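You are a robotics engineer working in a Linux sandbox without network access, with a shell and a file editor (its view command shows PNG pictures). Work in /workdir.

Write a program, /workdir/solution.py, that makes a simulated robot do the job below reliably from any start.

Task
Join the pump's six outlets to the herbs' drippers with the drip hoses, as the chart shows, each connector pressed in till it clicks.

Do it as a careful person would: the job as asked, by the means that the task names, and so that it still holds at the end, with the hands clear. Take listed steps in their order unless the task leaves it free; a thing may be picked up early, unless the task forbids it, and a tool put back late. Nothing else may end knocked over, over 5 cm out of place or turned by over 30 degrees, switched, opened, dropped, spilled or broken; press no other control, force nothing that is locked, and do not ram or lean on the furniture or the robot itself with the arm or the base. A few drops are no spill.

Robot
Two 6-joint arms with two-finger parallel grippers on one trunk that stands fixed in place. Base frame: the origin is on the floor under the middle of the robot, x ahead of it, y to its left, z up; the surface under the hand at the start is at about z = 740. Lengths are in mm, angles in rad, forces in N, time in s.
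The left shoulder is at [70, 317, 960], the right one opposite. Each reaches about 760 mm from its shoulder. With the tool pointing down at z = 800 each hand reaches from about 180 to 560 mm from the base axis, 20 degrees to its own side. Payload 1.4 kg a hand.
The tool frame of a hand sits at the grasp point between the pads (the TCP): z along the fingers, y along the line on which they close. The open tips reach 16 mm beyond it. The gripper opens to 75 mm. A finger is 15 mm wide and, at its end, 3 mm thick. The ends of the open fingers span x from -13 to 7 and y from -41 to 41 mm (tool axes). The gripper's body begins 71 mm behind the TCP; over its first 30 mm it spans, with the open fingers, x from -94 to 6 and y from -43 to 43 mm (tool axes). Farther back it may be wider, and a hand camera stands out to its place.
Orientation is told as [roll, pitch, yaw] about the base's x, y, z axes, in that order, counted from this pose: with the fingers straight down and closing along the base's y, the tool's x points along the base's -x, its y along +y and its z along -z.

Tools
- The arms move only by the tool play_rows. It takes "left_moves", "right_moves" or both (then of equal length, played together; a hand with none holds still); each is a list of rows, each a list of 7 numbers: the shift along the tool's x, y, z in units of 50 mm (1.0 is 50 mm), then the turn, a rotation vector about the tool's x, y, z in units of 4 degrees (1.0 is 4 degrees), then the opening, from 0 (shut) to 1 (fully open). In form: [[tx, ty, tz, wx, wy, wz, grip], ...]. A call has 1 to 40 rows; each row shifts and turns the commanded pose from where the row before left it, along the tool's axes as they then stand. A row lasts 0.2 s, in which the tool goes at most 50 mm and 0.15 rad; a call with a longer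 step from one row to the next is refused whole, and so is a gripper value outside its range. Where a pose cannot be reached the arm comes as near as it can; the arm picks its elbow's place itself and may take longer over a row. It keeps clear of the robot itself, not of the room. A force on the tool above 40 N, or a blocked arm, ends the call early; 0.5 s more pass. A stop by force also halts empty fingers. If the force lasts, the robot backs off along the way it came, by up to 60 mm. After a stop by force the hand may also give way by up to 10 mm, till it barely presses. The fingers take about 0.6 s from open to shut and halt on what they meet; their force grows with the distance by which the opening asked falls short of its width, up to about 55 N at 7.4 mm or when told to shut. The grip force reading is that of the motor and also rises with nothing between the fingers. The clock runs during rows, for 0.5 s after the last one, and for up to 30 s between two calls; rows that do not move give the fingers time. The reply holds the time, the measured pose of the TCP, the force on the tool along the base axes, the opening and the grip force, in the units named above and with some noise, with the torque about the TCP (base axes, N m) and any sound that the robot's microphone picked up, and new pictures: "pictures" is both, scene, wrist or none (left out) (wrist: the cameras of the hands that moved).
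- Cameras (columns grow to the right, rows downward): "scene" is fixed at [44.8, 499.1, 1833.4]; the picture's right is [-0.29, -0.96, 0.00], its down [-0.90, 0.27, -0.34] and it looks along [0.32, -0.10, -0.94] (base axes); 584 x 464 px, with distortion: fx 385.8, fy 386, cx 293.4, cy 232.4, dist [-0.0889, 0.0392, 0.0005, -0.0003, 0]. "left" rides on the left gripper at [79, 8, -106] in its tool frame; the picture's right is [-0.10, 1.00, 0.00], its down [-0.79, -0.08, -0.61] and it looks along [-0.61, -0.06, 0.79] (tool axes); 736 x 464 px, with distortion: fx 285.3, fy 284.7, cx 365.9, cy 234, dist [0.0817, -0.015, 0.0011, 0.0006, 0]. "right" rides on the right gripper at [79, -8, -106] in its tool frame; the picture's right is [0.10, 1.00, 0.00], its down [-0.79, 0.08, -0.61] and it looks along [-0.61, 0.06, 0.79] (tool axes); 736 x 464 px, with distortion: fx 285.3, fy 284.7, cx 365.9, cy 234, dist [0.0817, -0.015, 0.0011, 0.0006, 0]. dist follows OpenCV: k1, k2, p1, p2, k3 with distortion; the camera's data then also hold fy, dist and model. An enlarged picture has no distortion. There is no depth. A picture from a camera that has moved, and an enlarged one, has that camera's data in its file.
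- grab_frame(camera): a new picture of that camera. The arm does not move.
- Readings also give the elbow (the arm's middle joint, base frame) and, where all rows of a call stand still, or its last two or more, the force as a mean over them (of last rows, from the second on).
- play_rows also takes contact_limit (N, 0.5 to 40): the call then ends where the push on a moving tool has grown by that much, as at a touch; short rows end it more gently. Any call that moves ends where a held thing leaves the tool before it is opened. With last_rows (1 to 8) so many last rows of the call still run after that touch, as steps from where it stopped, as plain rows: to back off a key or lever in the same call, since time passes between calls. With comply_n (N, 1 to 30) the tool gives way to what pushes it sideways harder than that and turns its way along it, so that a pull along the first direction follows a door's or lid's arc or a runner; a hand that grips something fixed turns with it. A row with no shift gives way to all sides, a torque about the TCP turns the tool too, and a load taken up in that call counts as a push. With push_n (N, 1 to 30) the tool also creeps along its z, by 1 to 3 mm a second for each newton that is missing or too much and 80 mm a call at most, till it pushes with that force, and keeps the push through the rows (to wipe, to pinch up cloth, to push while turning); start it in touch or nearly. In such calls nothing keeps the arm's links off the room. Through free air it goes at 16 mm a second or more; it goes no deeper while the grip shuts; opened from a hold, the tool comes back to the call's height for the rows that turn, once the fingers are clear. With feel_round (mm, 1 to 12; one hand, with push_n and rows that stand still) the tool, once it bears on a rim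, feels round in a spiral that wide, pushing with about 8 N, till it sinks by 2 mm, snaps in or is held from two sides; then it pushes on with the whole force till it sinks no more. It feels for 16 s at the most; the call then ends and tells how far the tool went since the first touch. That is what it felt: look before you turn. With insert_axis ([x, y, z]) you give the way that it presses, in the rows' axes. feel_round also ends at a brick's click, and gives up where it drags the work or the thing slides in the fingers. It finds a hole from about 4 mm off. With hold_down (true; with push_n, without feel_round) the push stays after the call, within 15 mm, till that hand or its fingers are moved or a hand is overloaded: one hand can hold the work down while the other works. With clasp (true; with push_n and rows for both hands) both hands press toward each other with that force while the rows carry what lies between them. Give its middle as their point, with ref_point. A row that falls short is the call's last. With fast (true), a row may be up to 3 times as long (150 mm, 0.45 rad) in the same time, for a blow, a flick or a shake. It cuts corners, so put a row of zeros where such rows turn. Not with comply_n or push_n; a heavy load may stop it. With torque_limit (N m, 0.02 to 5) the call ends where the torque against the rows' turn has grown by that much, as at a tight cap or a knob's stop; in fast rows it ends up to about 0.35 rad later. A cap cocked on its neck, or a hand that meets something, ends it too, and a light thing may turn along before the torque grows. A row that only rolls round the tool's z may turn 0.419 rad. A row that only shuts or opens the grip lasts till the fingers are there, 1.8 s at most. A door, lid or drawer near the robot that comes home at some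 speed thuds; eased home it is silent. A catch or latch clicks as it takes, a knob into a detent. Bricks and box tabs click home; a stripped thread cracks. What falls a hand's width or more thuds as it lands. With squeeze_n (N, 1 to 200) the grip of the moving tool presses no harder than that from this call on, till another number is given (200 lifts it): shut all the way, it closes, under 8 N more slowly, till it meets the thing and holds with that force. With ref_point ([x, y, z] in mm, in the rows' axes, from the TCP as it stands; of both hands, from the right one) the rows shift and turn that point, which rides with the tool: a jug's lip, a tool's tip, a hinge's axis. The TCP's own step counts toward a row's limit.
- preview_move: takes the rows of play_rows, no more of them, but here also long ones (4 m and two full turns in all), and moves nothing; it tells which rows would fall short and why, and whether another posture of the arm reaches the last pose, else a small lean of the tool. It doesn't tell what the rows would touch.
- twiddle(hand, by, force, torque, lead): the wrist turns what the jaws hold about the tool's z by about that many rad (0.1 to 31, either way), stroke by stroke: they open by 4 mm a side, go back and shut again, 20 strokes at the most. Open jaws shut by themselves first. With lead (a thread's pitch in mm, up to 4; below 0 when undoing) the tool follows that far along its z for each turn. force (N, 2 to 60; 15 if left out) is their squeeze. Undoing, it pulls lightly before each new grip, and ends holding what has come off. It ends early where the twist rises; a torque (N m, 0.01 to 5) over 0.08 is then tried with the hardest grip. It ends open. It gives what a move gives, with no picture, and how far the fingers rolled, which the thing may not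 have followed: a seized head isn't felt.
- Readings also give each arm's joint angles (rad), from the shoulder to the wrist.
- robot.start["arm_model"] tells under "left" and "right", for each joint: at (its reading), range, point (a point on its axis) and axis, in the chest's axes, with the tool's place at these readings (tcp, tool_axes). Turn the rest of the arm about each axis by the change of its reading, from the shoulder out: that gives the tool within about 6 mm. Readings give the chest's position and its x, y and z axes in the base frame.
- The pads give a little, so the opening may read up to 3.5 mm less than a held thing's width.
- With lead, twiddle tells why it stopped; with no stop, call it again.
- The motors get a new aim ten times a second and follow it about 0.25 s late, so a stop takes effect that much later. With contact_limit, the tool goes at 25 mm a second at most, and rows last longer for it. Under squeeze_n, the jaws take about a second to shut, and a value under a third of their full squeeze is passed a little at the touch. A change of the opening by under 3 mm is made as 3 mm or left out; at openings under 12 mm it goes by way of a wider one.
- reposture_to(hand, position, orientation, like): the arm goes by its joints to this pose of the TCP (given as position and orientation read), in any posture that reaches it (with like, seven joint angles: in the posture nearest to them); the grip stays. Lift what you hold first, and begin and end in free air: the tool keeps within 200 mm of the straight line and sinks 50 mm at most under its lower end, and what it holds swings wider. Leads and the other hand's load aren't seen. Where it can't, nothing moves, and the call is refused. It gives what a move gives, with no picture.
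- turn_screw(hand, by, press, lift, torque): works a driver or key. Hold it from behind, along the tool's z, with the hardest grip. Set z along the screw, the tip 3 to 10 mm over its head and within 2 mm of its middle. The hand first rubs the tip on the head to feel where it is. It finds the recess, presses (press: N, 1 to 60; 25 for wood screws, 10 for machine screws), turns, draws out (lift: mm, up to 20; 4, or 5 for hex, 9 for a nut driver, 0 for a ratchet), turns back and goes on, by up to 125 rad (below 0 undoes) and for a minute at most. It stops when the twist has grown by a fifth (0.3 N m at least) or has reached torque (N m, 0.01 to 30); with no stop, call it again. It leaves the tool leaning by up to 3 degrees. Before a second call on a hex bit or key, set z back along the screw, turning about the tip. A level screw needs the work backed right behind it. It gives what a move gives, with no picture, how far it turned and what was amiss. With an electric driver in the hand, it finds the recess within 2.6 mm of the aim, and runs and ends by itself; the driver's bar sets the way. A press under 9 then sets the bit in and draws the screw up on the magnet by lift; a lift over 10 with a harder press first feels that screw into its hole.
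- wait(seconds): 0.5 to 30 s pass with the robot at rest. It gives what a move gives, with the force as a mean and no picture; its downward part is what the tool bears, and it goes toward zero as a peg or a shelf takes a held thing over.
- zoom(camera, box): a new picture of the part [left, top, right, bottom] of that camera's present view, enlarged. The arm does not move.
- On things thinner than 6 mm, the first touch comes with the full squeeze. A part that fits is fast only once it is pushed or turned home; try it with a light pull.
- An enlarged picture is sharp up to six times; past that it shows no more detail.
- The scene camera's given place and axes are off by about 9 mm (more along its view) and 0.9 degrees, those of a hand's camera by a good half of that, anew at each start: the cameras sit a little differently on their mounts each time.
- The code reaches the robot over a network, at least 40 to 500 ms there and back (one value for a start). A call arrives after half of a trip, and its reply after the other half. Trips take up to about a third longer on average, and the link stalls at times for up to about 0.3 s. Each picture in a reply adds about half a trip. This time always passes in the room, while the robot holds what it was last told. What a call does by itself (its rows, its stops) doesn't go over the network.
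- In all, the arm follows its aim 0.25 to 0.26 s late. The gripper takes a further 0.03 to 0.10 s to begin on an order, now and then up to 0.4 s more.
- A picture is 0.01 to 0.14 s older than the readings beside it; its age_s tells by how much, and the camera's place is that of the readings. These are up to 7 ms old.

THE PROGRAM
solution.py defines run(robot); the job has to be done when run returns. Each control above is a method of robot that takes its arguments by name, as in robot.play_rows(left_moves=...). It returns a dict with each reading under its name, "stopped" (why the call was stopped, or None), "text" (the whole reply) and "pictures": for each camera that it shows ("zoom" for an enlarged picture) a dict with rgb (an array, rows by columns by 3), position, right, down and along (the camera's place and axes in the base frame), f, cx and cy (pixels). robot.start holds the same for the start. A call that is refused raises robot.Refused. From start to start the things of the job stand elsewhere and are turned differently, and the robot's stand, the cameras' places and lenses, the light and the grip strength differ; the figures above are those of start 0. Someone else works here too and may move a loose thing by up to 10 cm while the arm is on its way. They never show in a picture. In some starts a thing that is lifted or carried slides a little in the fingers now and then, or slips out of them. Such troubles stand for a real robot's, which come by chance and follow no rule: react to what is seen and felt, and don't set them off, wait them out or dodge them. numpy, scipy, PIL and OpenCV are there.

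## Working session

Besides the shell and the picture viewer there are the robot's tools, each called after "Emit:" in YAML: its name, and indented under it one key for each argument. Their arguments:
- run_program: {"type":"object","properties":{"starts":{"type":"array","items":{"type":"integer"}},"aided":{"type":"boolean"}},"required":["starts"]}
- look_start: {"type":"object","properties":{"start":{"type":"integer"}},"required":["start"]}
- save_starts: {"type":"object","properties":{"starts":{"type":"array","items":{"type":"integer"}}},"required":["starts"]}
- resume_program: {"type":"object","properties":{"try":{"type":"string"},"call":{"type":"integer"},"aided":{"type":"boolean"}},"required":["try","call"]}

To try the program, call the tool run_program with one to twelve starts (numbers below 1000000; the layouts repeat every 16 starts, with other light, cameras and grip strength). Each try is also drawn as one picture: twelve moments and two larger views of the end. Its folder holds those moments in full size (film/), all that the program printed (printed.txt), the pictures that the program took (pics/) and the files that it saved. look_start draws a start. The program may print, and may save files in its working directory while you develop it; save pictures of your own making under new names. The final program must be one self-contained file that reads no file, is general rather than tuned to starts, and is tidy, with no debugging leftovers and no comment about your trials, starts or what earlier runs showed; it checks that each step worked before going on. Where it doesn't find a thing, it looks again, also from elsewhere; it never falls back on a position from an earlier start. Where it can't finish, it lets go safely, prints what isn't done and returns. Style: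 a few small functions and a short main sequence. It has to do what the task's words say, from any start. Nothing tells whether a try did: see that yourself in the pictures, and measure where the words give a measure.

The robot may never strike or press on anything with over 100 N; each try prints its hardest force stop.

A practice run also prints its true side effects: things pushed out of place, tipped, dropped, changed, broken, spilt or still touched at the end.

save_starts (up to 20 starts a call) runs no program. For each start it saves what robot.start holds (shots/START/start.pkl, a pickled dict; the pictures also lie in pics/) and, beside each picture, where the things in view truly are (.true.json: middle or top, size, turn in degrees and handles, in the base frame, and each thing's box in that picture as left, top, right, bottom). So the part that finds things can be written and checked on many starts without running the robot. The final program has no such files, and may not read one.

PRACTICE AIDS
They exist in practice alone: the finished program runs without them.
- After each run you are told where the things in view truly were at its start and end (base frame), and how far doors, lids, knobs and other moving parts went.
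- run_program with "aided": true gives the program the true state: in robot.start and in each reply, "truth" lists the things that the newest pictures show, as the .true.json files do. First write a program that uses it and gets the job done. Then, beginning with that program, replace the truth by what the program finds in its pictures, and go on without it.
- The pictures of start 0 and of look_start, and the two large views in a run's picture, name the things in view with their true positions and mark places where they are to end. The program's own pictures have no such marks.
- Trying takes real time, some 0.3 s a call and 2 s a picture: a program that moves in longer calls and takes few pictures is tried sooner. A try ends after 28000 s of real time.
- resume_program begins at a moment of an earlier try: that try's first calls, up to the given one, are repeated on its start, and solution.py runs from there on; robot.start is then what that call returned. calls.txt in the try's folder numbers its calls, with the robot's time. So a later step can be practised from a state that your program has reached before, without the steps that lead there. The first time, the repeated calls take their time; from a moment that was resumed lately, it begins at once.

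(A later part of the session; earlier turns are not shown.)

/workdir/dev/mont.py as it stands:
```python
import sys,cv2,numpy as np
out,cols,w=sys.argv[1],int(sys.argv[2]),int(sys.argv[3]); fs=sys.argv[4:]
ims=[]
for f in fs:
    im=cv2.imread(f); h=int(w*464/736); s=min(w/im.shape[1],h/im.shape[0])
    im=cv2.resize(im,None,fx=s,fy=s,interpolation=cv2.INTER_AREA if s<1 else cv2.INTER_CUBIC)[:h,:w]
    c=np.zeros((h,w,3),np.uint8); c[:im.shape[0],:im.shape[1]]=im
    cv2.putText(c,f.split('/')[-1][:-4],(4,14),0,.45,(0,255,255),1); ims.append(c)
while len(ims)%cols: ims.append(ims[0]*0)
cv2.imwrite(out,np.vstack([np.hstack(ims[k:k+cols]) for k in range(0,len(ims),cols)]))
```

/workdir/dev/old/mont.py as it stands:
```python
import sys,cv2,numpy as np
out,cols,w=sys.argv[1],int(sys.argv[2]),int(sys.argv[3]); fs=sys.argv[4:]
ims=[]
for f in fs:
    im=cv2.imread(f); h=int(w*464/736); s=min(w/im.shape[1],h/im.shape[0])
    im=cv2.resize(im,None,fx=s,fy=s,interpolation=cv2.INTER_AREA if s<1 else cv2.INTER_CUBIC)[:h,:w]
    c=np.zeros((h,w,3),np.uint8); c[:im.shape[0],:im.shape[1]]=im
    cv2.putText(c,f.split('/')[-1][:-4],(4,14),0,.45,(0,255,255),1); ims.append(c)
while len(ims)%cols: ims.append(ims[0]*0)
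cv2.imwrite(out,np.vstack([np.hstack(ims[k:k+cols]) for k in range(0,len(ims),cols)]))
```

Emit:
run_program:
  starts: [227,242,256,257,258,259,260,264,268,269,274,275]

```text
start 227: the program ran to its end; ended at 3823 s after 2457 calls; force stops 1, the hardest at 42 N; side effects: none; picture: runs/051_start227/film.png
truly, at the start (base frame, mm): drip hose middle [426.0, -112.0, 742.0]; hose connector middle [342.0, -157.0, 747.0], turned 104.0 degrees; hose connector middle [331.0, -118.0, 747.0], turned -72.0 degrees; drip hose middle [427.0, 619.0, 744.0]; hose connector middle [386.0, 705.0, 747.0], turned 11.0 degrees; hose connector middle [424.0, 715.0, 747.0], turned 15.0 degrees; drip hose middle [482.0, 613.0, 742.0]; hose connector middle [460.0, 706.0, 747.0], turned -2.0 degrees; hose connector middle [500.0, 706.0, 747.0], turned -177.0 degrees; drip hose middle [556.0, 624.0, 742.0]; hose connector middle [534.0, 716.0, 747.0], turned -1.0 degrees; hose connector middle [574.0, 717.0, 747.0], turned -176.0 degrees; drip hose middle [547.0, 64.0, 745.0]; hose connector middle [475.0, 3.0, 747.0], turned -60.0 degrees; hose connector middle [454.0, 37.0, 747.0], turned 123.0 degrees; drip hose middle [590.0, -178.0, 742.0]
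truly, at the end (base frame, mm): drip hose middle [427.0, 388.0, 853.0]; hose connector middle [416.0, 449.0, 833.0], turned -25.0 degrees; hose connector middle [348.0, 342.0, 807.0], turned -11.0 degrees; drip hose middle [431.0, 370.0, 848.0]; hose connector middle [418.0, 384.0, 833.0], turned -32.0 degrees; hose connector middle [347.0, 382.0, 807.0], turned -60.0 degrees; drip hose middle [436.0, 168.0, 850.0]; hose connector middle [424.0, 186.0, 834.0], turned -22.0 degrees; hose connector middle [353.0, 182.0, 807.0], turned -65.0 degrees; drip hose middle [380.0, 257.0, 895.0]; hose connector middle [422.0, 252.0, 833.0], turned -27.0 degrees; hose connector middle [349.0, 302.0, 808.0], turned -94.0 degrees; drip hose middle [398.0, -218.0, 750.0]; hose connector middle [388.0, -166.0, 747.0], turned 10.0 degrees; hose connector middle [490.0, -315.0, 747.0], turned -180.0 degrees; drip hose middle [429.0, 264.0, 853.0]
A step has failed: a hose takes too many steps.
A step has failed: a hose takes too many steps.
Outlet 4 is not joined to its dripper.

start 242: the program ran to its end; ended at 719 s after 504 calls; force stops 0; side effects: dp hose5 a is still touched; dp hose5 b is still touched; picture: runs/051_start242/film.png
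truly, at the start (base frame, mm): drip hose middle [377.0, -65.0, 742.0]; hose connector middle [282.0, -78.0, 747.0], turned 83.0 degrees; hose connector middle [285.0, -38.0, 747.0], turned -92.0 degrees; drip hose middle [299.0, 645.0, 742.0]; hose connector middle [316.0, 739.0, 747.0], turned -25.0 degrees; hose connector middle [354.0, 724.0, 747.0], turned 160.0 degrees; drip hose middle [430.0, 663.0, 742.0]; hose connector middle [410.0, 756.0, 747.0], turned -2.0 degrees; hose connector middle [450.0, 756.0, 747.0], turned -178.0 degrees; drip hose middle [506.0, 684.0, 742.0]; hose connector middle [483.0, 777.0, 747.0], turned 0.0 degrees; hose connector middle [523.0, 778.0, 747.0], turned -176.0 degrees; drip hose middle [470.0, 62.0, 744.0]; hose connector middle [377.0, 46.0, 747.0], turned -70.0 degrees; hose connector middle [376.0, 85.0, 747.0], turned 94.0 degrees; drip hose middle [454.0, -164.0, 742.0]
truly, at the end (base frame, mm): drip hose middle [372.0, 291.0, 863.0]; hose connector middle [369.0, 357.0, 833.0], turned -15.0 degrees; hose connector middle [297.0, 264.0, 807.0], turned -7.0 degrees; drip hose middle [299.0, 645.0, 742.0]; hose connector middle [316.0, 739.0, 747.0], turned -25.0 degrees; hose connector middle [354.0, 724.0, 747.0], turned 160.0 degrees; drip hose middle [430.0, 663.0, 742.0]; hose connector middle [410.0, 756.0, 747.0], turned -2.0 degrees; hose connector middle [450.0, 756.0, 747.0], turned -178.0 degrees; drip hose middle [506.0, 684.0, 742.0]; hose connector middle [483.0, 777.0, 747.0], turned 0.0 degrees; hose connector middle [523.0, 778.0, 747.0], turned -176.0 degrees; drip hose middle [475.0, 102.0, 872.0]; hose connector middle [435.0, -14.0, 881.0], turned 23.0 degrees; hose connector middle [391.0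, 129.0, 859.0], turned -12.0 degrees; drip hose middle [371.0, 414.0, 869.0]
A step has failed: the left hand fell short.
A step has failed: the left hand fell short.
One hose is caught in the chart and was left there.
Outlet 1 is not joined to its dripper.
Outlet 3 is not joined to its dripper.
Outlet 4 is not joined to its dripper.
Outlet 6 is not joined to its dripper.

start 256: the program ran to its end; ended at 2035 s after 1237 calls; force stops 0; side effects: none; picture: runs/051_start256/film.png
truly, at the start (base frame, mm): drip hose middle [376.0, -34.0, 743.0]; hose connector middle [292.0, -78.0, 747.0], turned 93.0 degrees; hose connector middle [281.0, -40.0, 747.0], turned -72.0 degrees; drip hose middle [314.0, 666.0, 742.0]; hose connector middle [318.0, 762.0, 747.0], turned -16.0 degrees; hose connector middle [357.0, 752.0, 747.0], turned 168.0 degrees; drip hose middle [398.0, 677.0, 742.0]; hose connector middle [402.0, 773.0, 747.0], turned -17.0 degrees; hose connector middle [441.0, 763.0, 747.0], turned 168.0 degrees; drip hose middle [505.0, 661.0, 742.0]; hose connector middle [486.0, 754.0, 747.0], turned -3.0 degrees; hose connector middle [526.0, 754.0, 747.0], turned -178.0 degrees; drip hose middle [444.0, -9.0, 743.0]; hose connector middle [356.0, 28.0, 747.0], turned 48.0 degrees; hose connector middle [379.0, 61.0, 747.0], turned -81.0 degrees; drip hose middle [515.0, -126.0, 742.0]
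truly, at the end (base frame, mm): drip hose middle [349.0, 398.0, 840.0]; hose connector middle [394.0, 427.0, 834.0], turned -77.0 degrees; hose connector middle [322.0, 432.0, 808.0], turned 31.0 degrees; drip hose middle [343.0, 213.0, 865.0]; hose connector middle [315.0, 312.0, 807.0], turned 77.0 degrees; hose connector middle [380.0, 163.0, 833.0], turned -12.0 degrees; drip hose middle [384.0, 199.0, 844.0]; hose connector middle [312.0, 232.0, 807.0], turned 98.0 degrees; hose connector middle [384.0, 229.0, 833.0], turned -16.0 degrees; drip hose middle [369.0, 281.0, 863.0]; hose connector middle [318.0, 351.0, 807.0], turned 40.0 degrees; hose connector middle [387.0, 295.0, 833.0], turned -16.0 degrees; drip hose middle [400.0, 424.0, 853.0]; hose connector middle [397.0, 493.0, 833.0], turned -21.0 degrees; hose connector middle [320.0, 392.0, 807.0], turned 4.0 degrees; drip hose middle [392.0, 295.0, 853.0]

start 257: the program ran to its end; ended at 1544 s after 1055 calls; force stops 0; side effects: none; picture: runs/051_start257/film.png
truly, at the start (base frame, mm): drip hose middle [499.0, -119.0, 744.0]; hose connector middle [406.0, -120.0, 748.0], turned 54.0 degrees; hose connector middle [408.0, -95.0, 747.0], turned 74.0 degrees; drip hose middle [387.0, 600.0, 742.0]; hose connector middle [377.0, 695.0, 747.0], turned -9.0 degrees; hose connector middle [417.0, 691.0, 747.0], turned 176.0 degrees; drip hose middle [476.0, 627.0, 742.0]; hose connector middle [455.0, 720.0, 747.0], turned -1.0 degrees; hose connector middle [495.0, 721.0, 747.0], turned -177.0 degrees; drip hose middle [570.0, 619.0, 742.0]; hose connector middle [540.0, 709.0, 747.0], turned 4.0 degrees; hose connector middle [580.0, 714.0, 747.0], turned -171.0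 degrees; drip hose middle [520.0, -33.0, 742.0]; hose connector middle [425.0, -45.0, 747.0], turned 83.0 degrees; hose connector middle [429.0, -5.0, 747.0], turned -93.0 degrees; drip hose middle [440.0, -155.0, 743.0]
truly, at the end (base frame, mm): drip hose middle [419.0, 359.0, 837.0]; hose connector middle [350.0, 310.0, 807.0], turned 165.0 degrees; hose connector middle [409.0, 422.0, 833.0], turned -19.0 degrees; drip hose middle [451.0, 134.0, 844.0]; hose connector middle [440.0, 160.0, 833.0], turned -31.0 degrees; hose connector middle [369.0, 151.0, 807.0], turned -70.0 degrees; drip hose middle [398.0, 207.0, 849.0]; hose connector middle [433.0, 226.0, 833.0], turned -16.0 degrees; hose connector middle [355.0, 271.0, 807.0], turned -91.0 degrees; drip hose middle [397.0, 135.0, 868.0]; hose connector middle [359.0, 230.0, 807.0], turned 77.0 degrees; hose connector middle [448.0, 95.0, 834.0], turned -19.0 degrees; drip hose middle [410.0, 316.0, 858.0]; hose connector middle [346.0, 349.0, 807.0], turned 118.0 degrees; hose connector middle [417.0, 357.0, 833.0], turned -20.0 degrees; drip hose middle [433.0, 223.0, 828.0]

start 258: the program ran to its end; ended at 4615 s after 3381 calls; force stops 0; side effects: dp hose5 a is still touched; dp hose5 b is still touched; dp hose5 is still touched; picture: runs/051_start258/film.png
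truly, at the start (base frame, mm): drip hose middle [377.0, -65.0, 742.0]; hose connector middle [282.0, -78.0, 747.0], turned 83.0 degrees; hose connector middle [285.0, -38.0, 747.0], turned -92.0 degrees; drip hose middle [299.0, 645.0, 742.0]; hose connector middle [316.0, 739.0, 747.0], turned -25.0 degrees; hose connector middle [354.0, 724.0, 747.0], turned 160.0 degrees; drip hose middle [430.0, 663.0, 742.0]; hose connector middle [410.0, 756.0, 747.0], turned -2.0 degrees; hose connector middle [450.0, 756.0, 747.0], turned -178.0 degrees; drip hose middle [506.0, 684.0, 742.0]; hose connector middle [483.0, 777.0, 747.0], turned 0.0 degrees; hose connector middle [523.0, 778.0, 747.0], turned -176.0 degrees; drip hose middle [470.0, 62.0, 744.0]; hose connector middle [377.0, 46.0, 747.0], turned -70.0 degrees; hose connector middle [376.0, 85.0, 747.0], turned 94.0 degrees; drip hose middle [454.0, -164.0, 742.0]
truly, at the end (base frame, mm): drip hose middle [373.0, 426.0, 838.0]; hose connector middle [298.0, 384.0, 807.0], turned 143.0 degrees; hose connector middle [369.0, 489.0, 834.0], turned -36.0 degrees; drip hose middle [354.0, 276.0, 860.0]; hose connector middle [297.0, 344.0, 807.0], turned 24.0 degrees; hose connector middle [369.0, 291.0, 833.0], turned -11.0 degrees; drip hose middle [377.0, 398.0, 844.0]; hose connector middle [369.0, 423.0, 833.0], turned -17.0 degrees; hose connector middle [298.0, 424.0, 807.0], turned -57.0 degrees; drip hose middle [352.0, 195.0, 850.0]; hose connector middle [297.0, 224.0, 807.0], turned 140.0 degrees; hose connector middle [370.0, 225.0, 833.0], turned 58.0 degrees; drip hose middle [334.0, -336.0, 1049.0]; hose connector middle [329.0, -344.0, 1055.0], turned 71.0 degrees; hose connector middle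 [301.0, -350.0, 1055.0], turned 120.0 degrees; drip hose middle [375.0, 292.0, 833.0]
A step has failed: a hose takes too many steps.
A step has failed: a hose takes too many steps.
Outlet 4 is not joined to its dripper.

start 259: the program ran to its end; ended at 1976 s after 1214 calls; force stops 0; side effects: none; picture: runs/051_start259/film.png
truly, at the start (base frame, mm): drip hose middle [426.0, -112.0, 742.0]; hose connector middle [342.0, -157.0, 747.0], turned 104.0 degrees; hose connector middle [331.0, -118.0, 747.0], turned -72.0 degrees; drip hose middle [427.0, 619.0, 744.0]; hose connector middle [386.0, 705.0, 747.0], turned 11.0 degrees; hose connector middle [424.0, 715.0, 747.0], turned 15.0 degrees; drip hose middle [482.0, 613.0, 742.0]; hose connector middle [460.0, 706.0, 747.0], turned -2.0 degrees; hose connector middle [500.0, 706.0, 747.0], turned -177.0 degrees; drip hose middle [556.0, 624.0, 742.0]; hose connector middle [534.0, 716.0, 747.0], turned -1.0 degrees; hose connector middle [574.0, 717.0, 747.0], turned -176.0 degrees; drip hose middle [547.0, 64.0, 745.0]; hose connector middle [475.0, 3.0, 747.0], turned -60.0 degrees; hose connector middle [454.0, 37.0, 747.0], turned 123.0 degrees; drip hose middle [590.0, -178.0, 742.0]
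truly, at the end (base frame, mm): drip hose middle [430.0, 390.0, 856.0]; hose connector middle [417.0, 453.0, 833.0], turned -23.0 degrees; hose connector middle [352.0, 344.0, 807.0], turned -7.0 degrees; drip hose middle [429.0, 359.0, 862.0]; hose connector middle [421.0, 387.0, 833.0], turned -35.0 degrees; hose connector middle [350.0, 384.0, 807.0], turned -72.0 degrees; drip hose middle [437.0, 159.0, 844.0]; hose connector middle [362.0, 184.0, 807.0], turned 105.0 degrees; hose connector middle [434.0, 190.0, 833.0], turned -18.0 degrees; drip hose middle [407.0, 239.0, 851.0]; hose connector middle [355.0, 304.0, 807.0], turned 75.0 degrees; hose connector middle [430.0, 256.0, 833.0], turned -17.0 degrees; drip hose middle [408.0, 178.0, 849.0]; hose connector middle [438.0, 124.0, 833.0], turned -30.0 degrees; hose connector middle [356.0, 264.0, 807.0], turned -53.0 degrees; drip hose middle [432.0, 254.0, 828.0]

start 260: the program ran to its end; ended at 1281 s after 978 calls; force stops 0; side effects: none; picture: runs/051_start260/film.png
truly, at the start (base frame, mm): drip hose middle [349.0, -40.0, 743.0]; hose connector middle [253.0, -49.0, 747.0], turned 80.0 degrees; hose connector middle [260.0, -9.0, 747.0], turned 53.0 degrees; drip hose middle [341.0, 655.0, 742.0]; hose connector middle [336.0, 751.0, 747.0], turned -12.0 degrees; hose connector middle [376.0, 744.0, 747.0], turned 173.0 degrees; drip hose middle [430.0, 663.0, 742.0]; hose connector middle [410.0, 756.0, 747.0], turned -2.0 degrees; hose connector middle [450.0, 756.0, 747.0], turned -178.0 degrees; drip hose middle [498.0, 663.0, 742.0]; hose connector middle [478.0, 756.0, 747.0], turned -2.0 degrees; hose connector middle [518.0, 756.0, 747.0], turned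 -178.0 degrees; drip hose middle [522.0, 37.0, 742.0]; hose connector middle [427.0, 25.0, 747.0], turned 84.0 degrees; hose connector middle [430.0, 65.0, 747.0], turned -93.0 degrees; drip hose middle [435.0, -43.0, 743.0]
truly, at the end (base frame, mm): drip hose middle [386.0, 450.0, 839.0]; hose connector middle [306.0, 412.0, 807.0], turned 87.0 degrees; hose connector middle [380.0, 515.0, 833.0], turned -42.0 degrees; drip hose middle [381.0, 225.0, 844.0]; hose connector middle [374.0, 251.0, 834.0], turned -23.0 degrees; hose connector middle [302.0, 252.0, 807.0], turned -60.0 degrees; drip hose middle [352.0, 301.0, 857.0]; hose connector middle [305.0, 372.0, 807.0], turned 64.0 degrees; hose connector middle [375.0, 317.0, 834.0], turned -23.0 degrees; drip hose middle [326.0, 252.0, 885.0]; hose connector middle [303.0, 331.0, 808.0], turned 28.0 degrees; hose connector middle [372.0, 185.0, 833.0], turned -20.0 degrees; drip hose middle [386.0, 425.0, 843.0]; hose connector middle [378.0, 449.0, 833.0], turned -24.0 degrees; hose connector middle [307.0, 452.0, 807.0], turned -58.0 degrees; drip hose middle [377.0, 316.0, 830.0]

start 264: the program ran to its end; ended at 1535 s after 1015 calls; force stops 1, the hardest at 43 N; side effects: none; picture: runs/051_start264/film.png
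truly, at the start (base frame, mm): drip hose middle [355.0, -112.0, 742.0]; hose connector middle [263.0, -88.0, 747.0], turned 62.0 degrees; hose connector middle [281.0, -52.0, 747.0], turned -115.0 degrees; drip hose middle [295.0, 661.0, 742.0]; hose connector middle [315.0, 755.0, 747.0], turned -27.0 degrees; hose connector middle [352.0, 738.0, 747.0], turned 158.0 degrees; drip hose middle [419.0, 673.0, 742.0]; hose connector middle [403.0, 768.0, 747.0], turned -5.0 degrees; hose connector middle [443.0, 766.0, 747.0], turned -180.0 degrees; drip hose middle [510.0, 678.0, 742.0]; hose connector middle [482.0, 770.0, 747.0], turned 2.0 degrees; hose connector middle [522.0, 773.0, 747.0], turned -173.0 degrees; drip hose middle [500.0, 23.0, 742.0]; hose connector middle [414.0, -19.0, 747.0], turned 101.0 degrees; hose connector middle [405.0, 20.0, 747.0], turned -74.0 degrees; drip hose middle [431.0, -120.0, 744.0]
truly, at the end (base frame, mm): drip hose middle [383.0, 406.0, 856.0]; hose connector middle [320.0, 455.0, 807.0], turned 42.0 degrees; hose connector middle [391.0, 448.0, 833.0], turned -36.0 degrees; drip hose middle [332.0, 228.0, 858.0]; hose connector middle [367.0, 185.0, 833.0], turned -14.0 degrees; hose connector middle [308.0, 336.0, 807.0], turned -106.0 degrees; drip hose middle [373.0, 220.0, 843.0]; hose connector middle [301.0, 256.0, 807.0], turned 85.0 degrees; hose connector middle [373.0, 250.0, 833.0], turned -12.0 degrees; drip hose middle [358.0, 304.0, 856.0]; hose connector middle [312.0, 375.0, 807.0], turned 55.0 degrees; hose connector middle [379.0, 316.0, 833.0], turned -12.0 degrees; drip hose middle [399.0, 449.0, 840.0]; hose connector middle [316.0, 415.0, 807.0], turned 103.0 degrees; hose connector middle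 [397.0, 513.0, 833.0], turned -32.0 degrees; drip hose middle [379.0, 316.0, 830.0]

start 268: the program ran to its end; ended at 1610 s after 986 calls; force stops 0; side effects: none; picture: runs/051_start268/film.png
truly, at the start (base frame, mm): drip hose middle [502.0, -115.0, 742.0]; hose connector middle [408.0, -135.0, 747.0], turned 88.0 degrees; hose connector middle [408.0, -95.0, 747.0], turned -88.0 degrees; drip hose middle [388.0, 601.0, 742.0]; hose connector middle [377.0, 696.0, 747.0], turned -8.0 degrees; hose connector middle [417.0, 692.0, 747.0], turned 177.0 degrees; drip hose middle [467.0, 625.0, 742.0]; hose connector middle [458.0, 720.0, 747.0], turned -9.0 degrees; drip hose middle [548.0, 613.0, 742.0]; hose connector middle [528.0, 706.0, 747.0], turned -2.0 degrees; hose connector middle [568.0, 706.0, 747.0], turned -178.0 degrees; drip hose middle [545.0, 17.0, 742.0]; hose connector middle [452.0, -6.0, 747.0], turned 90.0 degrees; hose connector middle [451.0, 34.0, 747.0], turned -86.0 degrees; drip hose middle [502.0, -183.0, 742.0]; hose connector middle [408.0, -203.0, 747.0], turned 88.0 degrees
truly, at the end (base frame, mm): drip hose middle [408.0, 344.0, 859.0]; hose connector middle [343.0, 384.0, 807.0], turned 75.0 degrees; hose connector middle [415.0, 385.0, 833.0], turned -32.0 degrees; drip hose middle [431.0, 170.0, 849.0]; hose connector middle [419.0, 187.0, 834.0], turned -14.0 degrees; hose connector middle [347.0, 184.0, 807.0], turned -71.0 degrees; drip hose middle [381.0, 253.0, 856.0]; hose connector middle [418.0, 253.0, 833.0], turned -13.0 degrees; hose connector middle [344.0, 305.0, 807.0], turned -107.0 degrees; drip hose middle [368.0, 186.0, 882.0]; hose connector middle [345.0, 264.0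, 807.0], turned 56.0 degrees; hose connector middle [420.0, 121.0, 834.0], turned -10.0 degrees; drip hose middle [424.0, 388.0, 849.0]; hose connector middle [414.0, 451.0, 833.0], turned -21.0 degrees; hose connector middle [344.0, 345.0, 807.0], turned -19.0 degrees; drip hose middle [418.0, 250.0, 830.0]

start 269: the program ran to its end; ended at 1539 s after 1121 calls; force stops 1, the hardest at 40 N; side effects: none; picture: runs/051_start269/film.png
truly, at the start (base frame, mm): drip hose middle [513.0, -68.0, 743.0]; hose connector middle [420.0, -91.0, 747.0], turned 38.0 degrees; hose connector middle [420.0, -51.0, 747.0], turned -40.0 degrees; drip hose middle [340.0, 670.0, 742.0]; hose connector middle [323.0, 764.0, 747.0], turned -4.0 degrees; hose connector middle [363.0, 763.0, 747.0], turned -179.0 degrees; drip hose middle [427.0, 659.0, 742.0]; hose connector middle [405.0, 752.0, 747.0], turned -1.0 degrees; hose connector middle [445.0, 753.0, 747.0], turned -176.0 degrees; drip hose middle [500.0, 678.0, 742.0]; hose connector middle [476.0, 771.0, 747.0], turned 0.0 degrees; hose connector middle [517.0, 772.0, 747.0], turned -176.0 degrees; drip hose middle [440.0, -11.0, 744.0]; hose connector middle [348.0, 17.0, 747.0], turned -119.0 degrees; hose connector middle [368.0, 52.0, 747.0], turned -114.0 degrees; drip hose middle [381.0, -103.0, 742.0]
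truly, at the end (base frame, mm): drip hose middle [368.0, 309.0, 830.0]; hose connector middle [296.0, 279.0, 807.0], turned 148.0 degrees; hose connector middle [364.0, 375.0, 833.0], turned -16.0 degrees; drip hose middle [374.0, 213.0, 844.0]; hose connector middle [299.0, 239.0, 807.0], turned 104.0 degrees; hose connector middle [370.0, 244.0, 833.0], turned -22.0 degrees; drip hose middle [345.0, 290.0, 859.0]; hose connector middle [293.0, 359.0, 807.0], turned 51.0 degrees; hose connector middle [367.0, 310.0, 833.0], turned -30.0 degrees; drip hose middle [320.0, 239.0, 885.0]; hose connector middle [294.0, 319.0, 807.0], turned 28.0 degrees; hose connector middle [373.0, 178.0, 833.0], turned -19.0 degrees; drip hose middle [355.0, 403.0, 859.0]; hose connector middle [289.0, 439.0, 807.0], turned 118.0 degrees; hose connector middle [361.0, 442.0, 833.0], turned -23.0 degrees; drip hose middle [370.0, 441.0, 844.0]

start 274: the program ran to its end; ended at 2427 s after 1491 calls; force stops 6, the hardest at 56 N; side effects: none; picture: runs/051_start274/film.png
truly, at the start (base frame, mm): drip hose middle [377.0, -65.0, 742.0]; hose connector middle [282.0, -78.0, 747.0], turned 83.0 degrees; hose connector middle [285.0, -38.0, 747.0], turned -92.0 degrees; drip hose middle [299.0, 645.0, 742.0]; hose connector middle [316.0, 739.0, 747.0], turned -25.0 degrees; hose connector middle [354.0, 724.0, 747.0], turned 160.0 degrees; drip hose middle [430.0, 663.0, 742.0]; hose connector middle [410.0, 756.0, 747.0], turned -2.0 degrees; hose connector middle [450.0, 756.0, 747.0], turned -178.0 degrees; drip hose middle [506.0, 684.0, 742.0]; hose connector middle [483.0, 777.0, 747.0], turned 0.0 degrees; hose connector middle [523.0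, 778.0, 747.0], turned -176.0 degrees; drip hose middle [470.0, 62.0, 744.0]; hose connector middle [377.0, 46.0, 747.0], turned -70.0 degrees; hose connector middle [376.0, 85.0, 747.0], turned 94.0 degrees; drip hose middle [454.0, -164.0, 742.0]
truly, at the end (base frame, mm): drip hose middle [374.0, 302.0, 838.0]; hose connector middle [298.0, 267.0, 807.0], turned 144.0 degrees; hose connector middle [369.0, 360.0, 833.0], turned -14.0 degrees; drip hose middle [347.0, 281.0, 859.0]; hose connector middle [297.0, 347.0, 807.0], turned 90.0 degrees; hose connector middle [369.0, 294.0, 833.0], turned -13.0 degrees; drip hose middle [355.0, 383.0, 865.0]; hose connector middle [369.0, 426.0, 833.0], turned -33.0 degrees; drip hose middle [373.0, 204.0, 838.0]; hose connector middle [370.0, 228.0, 833.0], turned 159.0 degrees; hose connector middle [298.0, 227.0, 807.0], turned -80.0 degrees; drip hose middle [775.0, -265.0, 852.0]; hose connector middle [784.0, -300.0, 704.0], turned -16.0 degrees; hose connector middle [777.0, -270.0, 896.0], turned 151.0 degrees; drip hose middle [376.0, 428.0, 842.0]; hose connector middle [297.0, 387.0, 807.0], turned 123.0 degrees
A step has failed: no loose hose is to be seen.
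A step has failed: the left hand fell short.
Outlet 4 is not joined to its dripper.

start 275: the program ran to its end; ended at 2300 s after 1331 calls; force stops 2, the hardest at 47 N; side effects: none; picture: runs/051_start275/film.png
truly, at the start (base frame, mm): drip hose middle [426.0, -112.0, 742.0]; hose connector middle [342.0, -157.0, 747.0], turned 104.0 degrees; hose connector middle [331.0, -118.0, 747.0], turned -72.0 degrees; drip hose middle [427.0, 619.0, 744.0]; hose connector middle [386.0, 705.0, 747.0], turned 11.0 degrees; hose connector middle [424.0, 715.0, 747.0], turned 15.0 degrees; drip hose middle [482.0, 613.0, 742.0]; hose connector middle [460.0, 706.0, 747.0], turned -2.0 degrees; hose connector middle [500.0, 706.0, 747.0], turned -177.0 degrees; drip hose middle [556.0, 624.0, 742.0]; hose connector middle [534.0, 716.0, 747.0], turned -1.0 degrees; hose connector middle [574.0, 717.0, 747.0], turned -176.0 degrees; drip hose middle [547.0, 64.0, 745.0]; hose connector middle [475.0, 3.0, 747.0], turned -60.0 degrees; hose connector middle [454.0, 37.0, 747.0], turned 123.0 degrees; drip hose middle [590.0, -178.0, 742.0]
truly, at the end (base frame, mm): drip hose middle [431.0, 393.0, 852.0]; hose connector middle [417.0, 453.0, 833.0], turned -22.0 degrees; hose connector middle [352.0, 344.0, 807.0], turned -9.0 degrees; drip hose middle [434.0, 373.0, 847.0]; hose connector middle [421.0, 388.0, 833.0], turned -32.0 degrees; hose connector middle [350.0, 384.0, 807.0], turned -64.0 degrees; drip hose middle [447.0, 176.0, 850.0]; hose connector middle [434.0, 190.0, 833.0], turned -22.0 degrees; hose connector middle [362.0, 184.0, 807.0], turned -63.0 degrees; drip hose middle [410.0, 267.0, 892.0]; hose connector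 middle [429.0, 256.0, 833.0], turned -8.0 degrees; hose connector middle [355.0, 305.0, 807.0], turned -87.0 degrees; drip hose middle [395.0, 174.0, 874.0]; hose connector middle [356.0, 264.0, 807.0], turned 76.0 degrees; hose connector middle [438.0, 124.0, 833.0], turned -9.0 degrees; drip hose middle [438.0, 260.0, 860.0]
```

```bash
cd /workdir; cat tr.sh lg.sh; ./tr.sh 051 | cut -c1-170 | head -150
```

```text
#!/bin/bash
for d in /workdir/runs/$1_start*; do echo "== ${d##*start}"; grep -a "TROUBLE\|NOCLICK\|leant\|pop\|CAUGHT \[a\|passed its limit" $d/log.txt | sed 's/advance>//; s/cmd.*w [0-9.]* //; s/stopped in row.*passed its limit//; s/(the readings.*measured one//' | cut -c1-130 | uniq -c -f1 | sed 's/^ *1 //; s/^ *//'; done
#!/bin/bash
# lg.sh run [from [to]] : log without plain moves
awk -v a=${2:-0} -v b=${3:-99999} '{ if (match($0,/^\[[0-9]+\]/)) n=substr($0,2,RLENGTH-2)+0; if (n>=a && n<=b) print }' /workdir/runs/$1/log.txt | grep -av "^\[[0-9]*\] [LR] t .*w [0-9.]*  *$" | grep -av "^\[[0-9]*\]    truth" | grep -av "^  \|^\[[0-9]*\]    at\|^$" | sed 's/array//g; s/np.float64//g; s/  */ /g; s/ out of reach, approached as far as the arm can//' | cut -c1-${W:-230}
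== 227
2 [425] TROUBLE a connector is not where it was hand_over>take_rear>track
[701] TROUBLE a connector is not where it was pass_first_end>hand_over>take_rear>track
[1003] TROUBLE a connector is not where it was take_second_end>pick_pin>reach_down>track
[1031] TROUBLE the right hand missed the pin of a connector take_second_end>pick_pin>clasp
[1069] L t 1653.8 20 (row 19: the arm would meet the other arm; short by 8.0 mm and 0.122 rad)', 'the right forearm leant on somet
[1069] TROUBLE the left hand fell short take_second_end>line>route>play
[1074] R t 1658.7 5  ['the right forearm leant on something, up to 10 N']
[1075] TROUBLE the right hand fell short recover>park>route>play
[1079] R t 1663.6 5  ['the right forearm leant on something, up to 11 N']
[1080] R t 1666.4 11  ['the right forearm leant on something, up to 4 N']
2 [1113] TROUBLE the right hand missed the pin of a connector take_second_end>pick_pin>clasp
[1196] R t 1862.0 6 (right hand): the force on the tool passed its limit at 42 N (the readings are from after the stop); the comma
[1196] TROUBLE  at 42 N  fetch>take_first_end>pick_pin>settle>play
6 [1278] TROUBLE the second end does not lie free take_second_end
3 [1776] TROUBLE a connector does not come out of its socket unplug>pull_out
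[1849] L t 2803.9 2  ['heard: pop']
[1849] pull 20 [ 0.6  0.1 -1. ] [438.3 121.1 856.2] pop
[1850] pull 24 [-3.   0.4 -0.9] [431.4 124.5 863.3] pop
3 [1893] TROUBLE a socket is not to be seen plug_first_end>plug_in>find_hole>hover
4 [1939] TROUBLE the second end does not lie free take_second_end
[2072] TROUBLE a connector is not where it was take_second_end>pick_pin>reach_down>track
3 [2118] TROUBLE a socket is not to be seen plug_first_end>plug_in>find_hole>hover
3 [2162] TROUBLE the second end does not lie free take_second_end
3 [2387] TROUBLE a socket is not to be seen plug_first_end>plug_in>find_hole>hover
[2435] TROUBLE the second end does not lie free take_second_end
== 242
[155] TROUBLE the second end does not lie free take_second_end
[457] TROUBLE the left hand fell short take_second_end>line>route>play
2 [459] TROUBLE the left hand fell short plug_first_end>together>play
[463] TROUBLE the left hand fell short recover>rise>line>route>play
[465] TROUBLE stopped in row 1 (left hand): the arm was blocked (arm near the other arm); the commanded pose is now the measured o
[467] TROUBLE the left hand fell short plug_first_end>together>play
[469] TROUBLE the left hand fell short recover>rise>line>route>play
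2 [471] TROUBLE the left hand fell short plug_first_end>together>play
[475] TROUBLE the left hand fell short recover>rise>line>route>play
3 [482] TROUBLE the left hand fell short plug_first_end>together>play
[488] TROUBLE the left hand fell short recover>rise>line>route>play
[490] TROUBLE stopped in row 1 (left hand): the arm was blocked (arm near the other arm); the commanded pose is now the measured o
[492] TROUBLE the left hand fell short plug_first_end>together>play
[494] TROUBLE the left hand fell short recover>rise>line>route>play
[496] TROUBLE stopped in row 1 (left hand): the arm was blocked (arm near the other arm); the commanded pose is now the measured o
[498] TROUBLE the left hand fell short plug_first_end>together>play
[500] TROUBLE the left hand fell short recover>rise>line>route>play
== 256
4 [397] TROUBLE the second end does not lie free take_second_end
[555] TROUBLE the right hand missed the pin of a connector take_second_end>pick_pin>clasp
[573] TROUBLE the second end does not lie free take_second_end
[668] TROUBLE a connector is not where it was take_second_end>pick_pin>reach_down>track
== 257
[155] TROUBLE the right hand missed the pin of a connector take_second_end>pick_pin>clasp
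== 258
4 [285] TROUBLE the second end does not lie free take_second_end
[796] TROUBLE the left hand fell short take_second_end>line>route>play
[798] TROUBLE stopped in row 1 (left hand): the arm was blocked (hand on the other arm); the commanded pose is now the measured on
[800] TROUBLE the left hand fell short plug_first_end>together>play
[842] TROUBLE the right hand fell short take_second_end>pick_pin>line>route>play
[954] L t 1371.4 19  ['the left forearm leant on something, up to 5 N']
[955] L t 1373.2 6  ['the left forearm leant on something, up to 7 N']
[957] L t 1374.5 2  ['the left forearm leant on something, up to 5 N']
[959] L t 1375.8 2  ['the left forearm leant on something, up to 7 N']
[979] TROUBLE the left hand fell short take_second_end>line>route>play
[1112] NOCLICK 2
[1114] TROUBLE a connector is not where it was plug_second_end>plug_in>track
[1139] L t 1567.2 2  ['heard: pop']
[1139] pull 16 [-4.3  0.8 -0.4] [374.6 290.7 863.3] pop
[1140] pull 20 [-1.1  0.6 -1.1] [367.  290.7 866.2] pop
[1141] pull 24 [-1.3  0.4  0. ] [366.4 290.1 870.4] pop
[1156] TROUBLE the second end does not lie free take_second_end
[1173] L t 1635.9 2  ['the left forearm leant on something, up to 8 N']
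[1174] TROUBLE the second end does not lie free take_second_end
[1176] R t 1637.4 2  ['the left forearm leant on something, up to 7 N']
[1177] R t 1638.7 3  ['the left forearm leant on something, up to 6 N']
[1178] R t 1642.2 13  ['the left forearm leant on something, up to 6 N']
[1179] R t 1645.2 12  ['the left forearm leant on something, up to 6 N']
[1180] L t 1647.0 6  ['the left forearm leant on something, up to 6 N']
7 [1192] TROUBLE the second end does not lie free take_second_end
[2539] TROUBLE a connector is not where it was fetch>lift_any>pick_waist>reach_down>track
[2727] TROUBLE a connector is not where it was fetch>take_first_end>pick_pin>reach_down>track
3 [2811] TROUBLE the second end does not lie free take_second_end
[2878] TROUBLE the right hand missed the waist of a connector fetch>lift_any>pick_waist>clasp
3 [2993] TROUBLE the second end does not lie free take_second_end
[3054] TROUBLE a connector is not where it was fetch>lift_any>pick_waist>reach_down>track
[3067] TROUBLE a connector is not where it was fetch>take_first_end>pick_pin>reach_down>track
6 [3145] TROUBLE the second end does not lie free take_second_end
[3378] TROUBLE the right hand missed the waist of a connector fetch>lift_any>pick_waist>clasp
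== 259
[1047] TROUBLE the right hand fell short take_second_end>pick_pin>reach_down>line>route>play
== 260
== 264
[251] TROUBLE the right hand fell short pass_first_end>hand_over>route>play
[280] R t 419.2 7 (right hand): the force on the tool passed its limit at 43 N (the readings are from after the stop); the command
[280] TROUBLE  at 43 N  take_second_end>pick_pin>route>play
== 268
== 269
[944] R t 1342.7 2 (right hand): the force on the tool passed its limit at 40 N (the readings are from after the stop); the comman
== 274
[403] TROUBLE the right hand missed the waist of a connector fetch>lift_any>pick_waist>clasp
[486] L t 795.5 8  ['the left forearm leant on something, up to 8 N']
[487] TROUBLE the second end does not lie free take_second_end
[603] R t 980.0 16 (right hand): the force on the tool passed its limit at 46 N (the readings are from after the stop); the comman
[603] TROUBLE  at 46 N  pass_first_end>route>play
[610] R t 990.4 14 (right hand): the force on the tool passed its limit at 43 N (the readings are from after the stop); the comman
[610] TROUBLE  at 43 N  pass_first_end>route>play
[617] R t 1000.3 9 (right hand): the force on the tool passed its limit at 42 N (the readings are from after the stop); the comman
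[617] TROUBLE  at 42 N  pass_first_end>route>play
[623] TROUBLE a connector slipped from the right hand recover>lay_down>route>play
[671] R t 1095.8 2 (right hand): the arm was blocked (forearm on something outside); the commanded pose is now the measured one ['
[671] TROUBLE stopped in row 2 (right hand): the arm was blocked (forearm on something outside); the commanded pose is now the mea
[684] R t 1120.3 2  ['the right forearm leant on something, up to 8 N']
[686] R t 1122.0 2  ['the right forearm leant on something, up to 22 N']
[687] R t 1124.0 6  ['the right forearm leant on something, up to 22 N']
[688] R t 1126.0 6  ['the right forearm leant on something, up to 19 N']
[689] R t 1128.0 6  ['the right forearm leant on something, up to 14 N']
[690] R t 1129.2 2  ['the right forearm leant on something, up to 14 N']
[690] TROUBLE the right hand missed the waist of a connector fetch>lift_any>pick_waist>clasp
[692] R t 1131.1 2  ['the right forearm leant on something, up to 14 N']
[693] R t 1132.9 5  ['the right forearm leant on something, up to 14 N']
[703] R t 1154.1 2  ['the right forearm leant on something, up to 27 N']
[705] R t 1156.5 3 (right hand): the arm was blocked (forearm on something outside); the commanded pose is now the measured one ['
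[705] TROUBLE stopped in row 3 (right hand): the arm was blocked (forearm on something outside); the commanded pose is now the mea
[707] R t 1158.3 2  ['the right forearm leant on something, up to 17 N', 'hardest press of base, trunk or arm so far: 37 N']
[708] R t 1160.1 5  ['the right forearm leant on something, up to 16 N', 'hardest press of base, trunk or arm so far: 37 N']
[730] R t 1202.1 23 (right hand): the force on the tool passed its limit at 56 N (the readings are from after the stop); the comma
[730] TROUBLE  at 56 N  fetch>lay_down>route>play
[736] R t 1213.5 18 (right hand): the force on the tool passed its limit at 55 N (the readings are from after the stop); the comma
[736] TROUBLE  at 55 N  recover>lay_down>route>play
[756] R t 1244.3 2  ['the right forearm leant on something, up to 5 N', 'hardest press of base, trunk or arm so far: 37 N']
[757] R t 1245.5 2  ['the right forearm leant on something, up to 6 N', 'hardest press of base, trunk or arm so far: 37 N']
[758] R t 1247.3 2  ['the right forearm leant on something, up to 6 N', 'hardest press of base, trunk or arm so far: 37 N']
[773] R t 1275.9 19 (right hand): the force on the tool passed its limit at 43 N (the readings are from after the stop); the comma
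[773] TROUBLE  at 43 N  fetch>lay_down>route>play
[844] L t 1414.5 6 (left hand): the arm was blocked; the commanded pose is now the measured one ['the left forearm leant on someth
[844] TROUBLE stopped in row 6 (left hand): the arm was blocked; the commanded pose is now the measured one take_second_end>line>r
[855] L t 1445.3 6  ['the left forearm leant on something, up to 7 N', 'hardest press of base, trunk or arm so far: 37 N']
[857] L t 1447.1 2  ['the left forearm leant on something, up to 7 N', 'hardest press of base, trunk or arm so far: 37 N']
[1024] L t 1728.0 6 (left hand): the arm was blocked; the commanded pose is now the measured one ['the left forearm leant on somet
[1024] TROUBLE stopped in row 6 (left hand): the arm was blocked; the commanded pose is now the measured one take_second_end>line>
[1035] L t 1758.2 6  ['the left forearm leant on something, up to 5 N', 'hardest press of base, trunk or arm so far: 37 N']
[1037] R t 1760.9 7  ['the left forearm leant on something, up to 5 N', 'hardest press of base, trunk or arm so far: 37 N']
[1039] R t 1762.6 2  ['the left forearm leant on something, up to 5 N', 'hardest press of base, trunk or arm so far: 37 N']
[1051] R t 1777.4 3  ['the left forearm leant on something, up to 4 N', 'hardest press of base, trunk or arm so far: 37 N']
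13 [1139] TROUBLE no loose hose is to be seen fetch>search
[1381] TROUBLE the right hand fell short fetch>lift_any>pick_waist>reach_down>line>route>play
3 [1400] TROUBLE no loose hose is to be seen fetch>search
[1451] TROUBLE a connector is not where it was fetch>lift_any>pick_waist>reach_down>track
[1470] TROUBLE no loose hose is to be seen fetch>search
[1488] TROUBLE the left hand fell short fetch>lift_any>pick_waist>reach_down>line>route>play
== 275
[1091] TROUBLE the right hand missed the pin of a connector take_second_end>pick_pin>clasp
```

```bash
cd /workdir; ls runs/051_start242 | head; ls runs/051_start242/pics | wc -l; cat dev/cp.py; awk '{ if (match($0,/^\[[0-9]+\]/)) n=substr($0,2,RLENGTH-2)+0; if (n>=425 && n<=470) print }' runs/051_start242/log.txt | cut -c1-260 | head -90
```

```text
calls.txt
d0041.jpg
d0044.jpg
d0046.jpg
d0048.jpg
d0072.jpg
d0074.jpg
d0076.jpg
d0101.jpg
d0103.jpg
250
import sys,glob,os
# cp.py run cols width call... : montage of the pictures taken at (or next after) these calls; dN = drawn
d,cols,w=sys.argv[1:4]; fs=[]
def table(d):
    R=f'/workdir/runs/{d}'
    calls=[int(l.split()[0]) for l in open(R+'/calls.txt') if l.split()[-1] in('zoom','grab_frame')]
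    P=sorted([f for f in glob.glob(R+'/pics/*.png') if not f.split('/')[-1].startswith('000')],key=lambda f:int(f.split('/')[-1].split('_')[0]))
    return dict(zip(calls[-len(P):],P))
os.system('rm -f /workdir/tmp/c_*')
for a in sys.argv[4:]:
    if ':' in a: s,a=a.split(':'); d=d.split('start')[0]+'start'+s
    if a[0]=='d': src=f'/workdir/runs/{d}/d{int(a[1:]):04d}.jpg'; n=a
    else: T=table(d); n=min(k for k in T if k>=int(a)); src=T[n]
    f=f'/workdir/tmp/c_{d.split("start")[1]}_{n}{src[-4:]}'; os.system(f'cp {src} {f}'); fs.append(f)
os.system(f'python3 /workdir/dev/mont.py /workdir/tmp/m.jpg {cols} {w} '+' '.join(fs))
[425] fit [302.64 -72.89 934.46] [-0.38 -0.7  -0.6 ] moved [0.05 0.14 0.29] 0.82
[425] clasp rear (array([ 3.89,  0.24, 23.93]), array([ 0.32, -0.  ,  0.95]))
[426] L t 643.1 2 cmd [310.7 -57.9 951.6] err [ 0.2 -0.3  0.3] [ 0.2  0.1 -0.1] F [0.8 0.4 1. ] w 12.8  
[427] R t 644.4 2 cmd [305.5 -79.4 934.4] err [-1.9  2.  -0.1] [-0.2  0.1 -0.1] F [-1.  -0.7  0.5] w 21.6  
[428] R t 646.0 5 cmd [ 266.4 -147.2  945.5] err [ 0.4 -0.7 -0.7] [-0.1  0.1 -0.3] F [ 0.7  1.1 -0.9] w 21.6  
[429] R t 647.7 5 cmd [ 264.4 -277.6  970. ] err [ 1.6 -2.5  1. ] [ 0.5 -0.2  0.1] F [-1.4  1.4 -0.7] w 0.0  
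[430] L t 649.2 4 cmd [ 310.7  -57.9 1070. ] err [-2.1 -1.1  2.1] [ 0.  -0.  -0.2] F [-3.9  2.1 -2.7] w 12.8  
[431] L t 650.3 2 cmd [ 330.   -10.3 1070. ] err [ 0.7 -0.6 -0.8] [0.3 0.1 0.5] F [ 3.1 -1.9  1.8] w 12.8  
[432] landing (array([ 345.  , -160.33,  740.  ]), 55) True
[433] L t 659.6 40 cmd [ 336.8 -165.8  950.6] err [ 1.  -1.2 -0.7] [ 0.  -0.1  0.1] F [ 3.1 -3.7  1.1] w 12.8  
[434] L t 664.1 19 cmd [ 370.8 -123.5  860. ] err [ 1.5  0.5 -0.4] [ 0.2 -0.   0.3] F [ 0.2 -0.6  0.7] w 12.8  
[435] L t 666.0 6 cmd [413.8 -62.  845. ] err [ 1.3  0.  -1.7] [ 0.2 -0.1  0.3] F [-5.1  1.6 -0.5] w 12.8  
[436] seen (array([ 290.31, -125.71,  736.48]), array([-0.78, -0.63,  0.01])) 0.0 []
[437] L t 667.5 2 cmd [428.2 -41.6 855. ] err [ 0.   1.1 -1.2] [ 0.1 -0.   0.3] F [ 1.  -0.6  0. ] w 12.8  
[438] seen (array([ 288.64, -123.95,  736.95]), array([-0.77, -0.63,  0.02])) 0.0 []
[439] L t 668.9 2 cmd [442.5 -21.1 865. ] err [-0.1  0.7 -1.4] [-0.1  0.2  0.3] F [-6.7  2.   0. ] w 12.8  
[440] seen (array([361.39, -29.99, 728.47]), array([-0.71, -0.7 ,  0.03])) 0.0 []
[441] R t 671.7 9 cmd [346.5 -44.7 809.4] err [-0.8  0.8  0.5] [-0.1 -0.2  0.4] F [-2.4 -2.5  0.1] w 26.0  
[442] fit [373.06  -4.98 746.13] [-0.8  -0.61 -0.02] moved [11.67 25.01 17.66] 0.93
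[443] R t 673.2 2 cmd [356.4 -17.7 775.1] err [0.9 0.4 0.2] [-0.   0.   0.1] F [-1.8 -3.3  0.9] w 26.0  
[444] fit [371.96  -2.54 746.54] [-0.79 -0.61 -0.02] moved [-1.1   2.44  0.42] 0.88
[445] R t 674.6 2 cmd [355.3 -15.3 765.5] err [ 1.9 -0.5  0.6] [ 0.  -0.   0.1] F [ 0.5 -1.1  1.7] w 19.9  
[446] R t 675.7 2 cmd [355.3 -15.3 762.9] err [1.  0.2 0.2] [0.  0.1 0.2] F [-0.9  0.1  1. ] w 19.9  
[447] R t 676.8 2 cmd [355.3 -15.3 760.3] err [ 1.2 -0.2  0.1] [0.  0.1 0.2] F [ 0.2 -0.8  0.2] w 19.9  
[448] R t 677.9 2 cmd [355.3 -15.3 757.7] err [ 1.5 -0.1  1.6] [-0.1  0.2  0.1] F [-2.4 -3.1  5.3] w 19.9  
[449] R t 679.0 2 cmd [355.3 -15.3 755.1] err [0.8 0.3 3.4] [-0.1  0.1  0.2] F [-3.6 -2.7 14.1] w 19.9  
[450] R t 680.3 3 cmd [355.3 -15.3 760.5] err [ 1.1  0.5 -0.2] [-0.1  0.1  0.1] F [ 0.7  1.7 -2.4] w 19.9  
[451] fit [373.27  -0.75 746.37] [-0.79 -0.61 -0.03] moved [ 1.31  1.79 -0.17] 0.91
[452] R t 681.8 2 cmd [356.7 -13.5 760.5] err [1.9 0.1 0.1] [ 0.1 -0.1  0. ] F [-1.5 -1.5  1.3] w 19.9  
[453] R t 683.1 2 cmd [356.7 -13.5 760.5] err [ 1.6  0.2 -0.2] [ 0.1 -0.1  0. ] F [ 0.1 -0.4  0.3] w 8.0  
[454] R t 685.4 8 cmd [363.   -8.6 757.5] err [2.3 0.  1.4] [ 0.1 -0.  -0. ] F [-3.9 -2.3  7.4] w 8.0  
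[454] clasp pin (array([-2.75,  1.38, 16.51]), array([ 0.87, -0.  , -0.5 ]))
[455] R t 686.9 2 cmd [363.   -8.6 757.5] err [ 3.2 -1.   1.1] [-0.3 -0.2 -0.2] F [-3.9 -3.   6.2] w 3.4  
[456] R t 688.2 3 cmd [363.   -8.6 797.5] err [ 2.1 -0.9 -3. ] [-0.1 -0.1  0. ] F [ 0.  -0.1 -1.5] w 3.4  
[457] L t 690.1 40 cmd [384.   28.3 941.2] err [ 51.2 -47.  -67.2] [ 4.2 39.9 58.4] F [-6.   2.9 -0.3] w 12.8  ['left hand out of reach, approached as far as the arm can: row 6 (row 6: the arm would meet the other arm; short by 3.0 mm and 0.035 rad)']
[457] TROUBLE the left hand fell short advance>take_second_end>line>route>play
[459] L t 691.3 16 cmd [370.9 429.2 960. ] err [  64.3 -447.8  -86.3] [-17.7  51.   62.1] F [ 4.2 -0.6 -0.6] w 12.8  ['left hand out of reach, approached as far as the arm can: row 1 (row 1: the arm would meet the other arm; short by 29.0 mm and 0.087 rad)']
[459] R t 691.3 16 cmd [ 420.6  249.2 1000.1] err [ -52.3 -242.4 -192.3] [-45.4  15.6 -59.8] F [ 2.4  1.8 -1.7] w 3.4  ['left hand out of reach, approached as far as the arm can: row 1 (row 1: the arm would meet the other arm; short by 29.0 mm and 0.087 rad)']
[459] TROUBLE the left hand fell short advance>plug_first_end>together>play
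[461] L t 692.6 16 cmd [370.9 429.2 960. ] err [  63.6 -446.7  -86.3] [-17.5  51.1  62.1] F [ 3.7 -1.6  0.5] w 12.8  ['left hand out of reach, approached as far as the arm can: row 1 (row 1: the arm would meet the other arm; short by 29.0 mm and 0.087 rad)']
[461] R t 692.6 16 cmd [390.6 274.2 940.1] err [ -21.  -251.5 -124.4] [-42.5  14.4 -56.1] F [-1.1 -1.4 -0.2] w 3.4  ['left hand out of reach, approached as far as the arm can: row 1 (row 1: the arm would meet the other arm; short by 29.0 mm and 0.087 rad)']
[461] TROUBLE the left hand fell short advance>plug_first_end>together>play
[463] L t 693.8 3 cmd [434.5 -17.5 945.7] err [  0.5   0.9 -69.6] [ 7.3 15.3  0.2] F [ 4.2 -1.7  0.4] w 12.8  ['left hand out of reach, approached as far as the arm can: row 1 (row 1: the arm would meet the other arm; short by 22.0 mm and 0.087 rad)']
[463] TROUBLE the left hand fell short recover>rise>line>route>play
[465] L t 694.9 16 cmd [370.9 429.2 960. ] err [  64.2 -445.6  -83.8] [-18.2  50.3  61.7] F [-3.4  0.8  0.4] w 12.8 stopped in row 1 (left hand): the arm was blocked (arm near the other arm); the commanded pose is now the measured one ['left hand out of reach,
[465] R t 694.9 16 cmd [ 420.6  249.2 1000.1] err [ -50.8 -226.6 -184.3] [-42.6  14.4 -56.1] F [-0.4 -0.1 -0.9] w 3.4 stopped in row 1 (left hand): the arm was blocked (arm near the other arm); the commanded pose is now the measured one ['left hand out of reac
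[465] TROUBLE stopped in row 1 (left hand): the arm was blocked (arm near the other arm); the commanded pose is now the measured one advance>plug_first_end>together>play
[467] L t 696.2 16 cmd [370.9 429.2 960. ] err [  63.5 -443.5  -84.8] [-18.1  50.4  61.8] F [ 2.5 -1.5 -0.4] w 12.8  ['left hand out of reach, approached as far as the arm can: row 1 (row 1: the arm would meet the other arm; short by 27.0 mm and 0.087 rad)']
[467] R t 696.2 16 cmd [390.6 274.2 940.1] err [ -21.4 -236.3 -116.5] [-40.1  13.8 -52.8] F [ 0.4 -0.6  0.3] w 3.4  ['left hand out of reach, approached as far as the arm can: row 1 (row 1: the arm would meet the other arm; short by 27.0 mm and 0.087 rad)']
[467] TROUBLE the left hand fell short advance>plug_first_end>together>play
[469] L t 697.4 3 cmd [434.4 -14.3 953.6] err [ -0.1  -0.1 -75. ] [ 7.6 15.6 -0.3] F [ 5.4 -2.2  0.1] w 12.8  ['left hand out of reach, approached as far as the arm can: row 1 (row 1: the arm would meet the other arm; short by 24.0 mm and 0.087 rad)']
[469] TROUBLE the left hand fell short recover>rise>line>route>play
```

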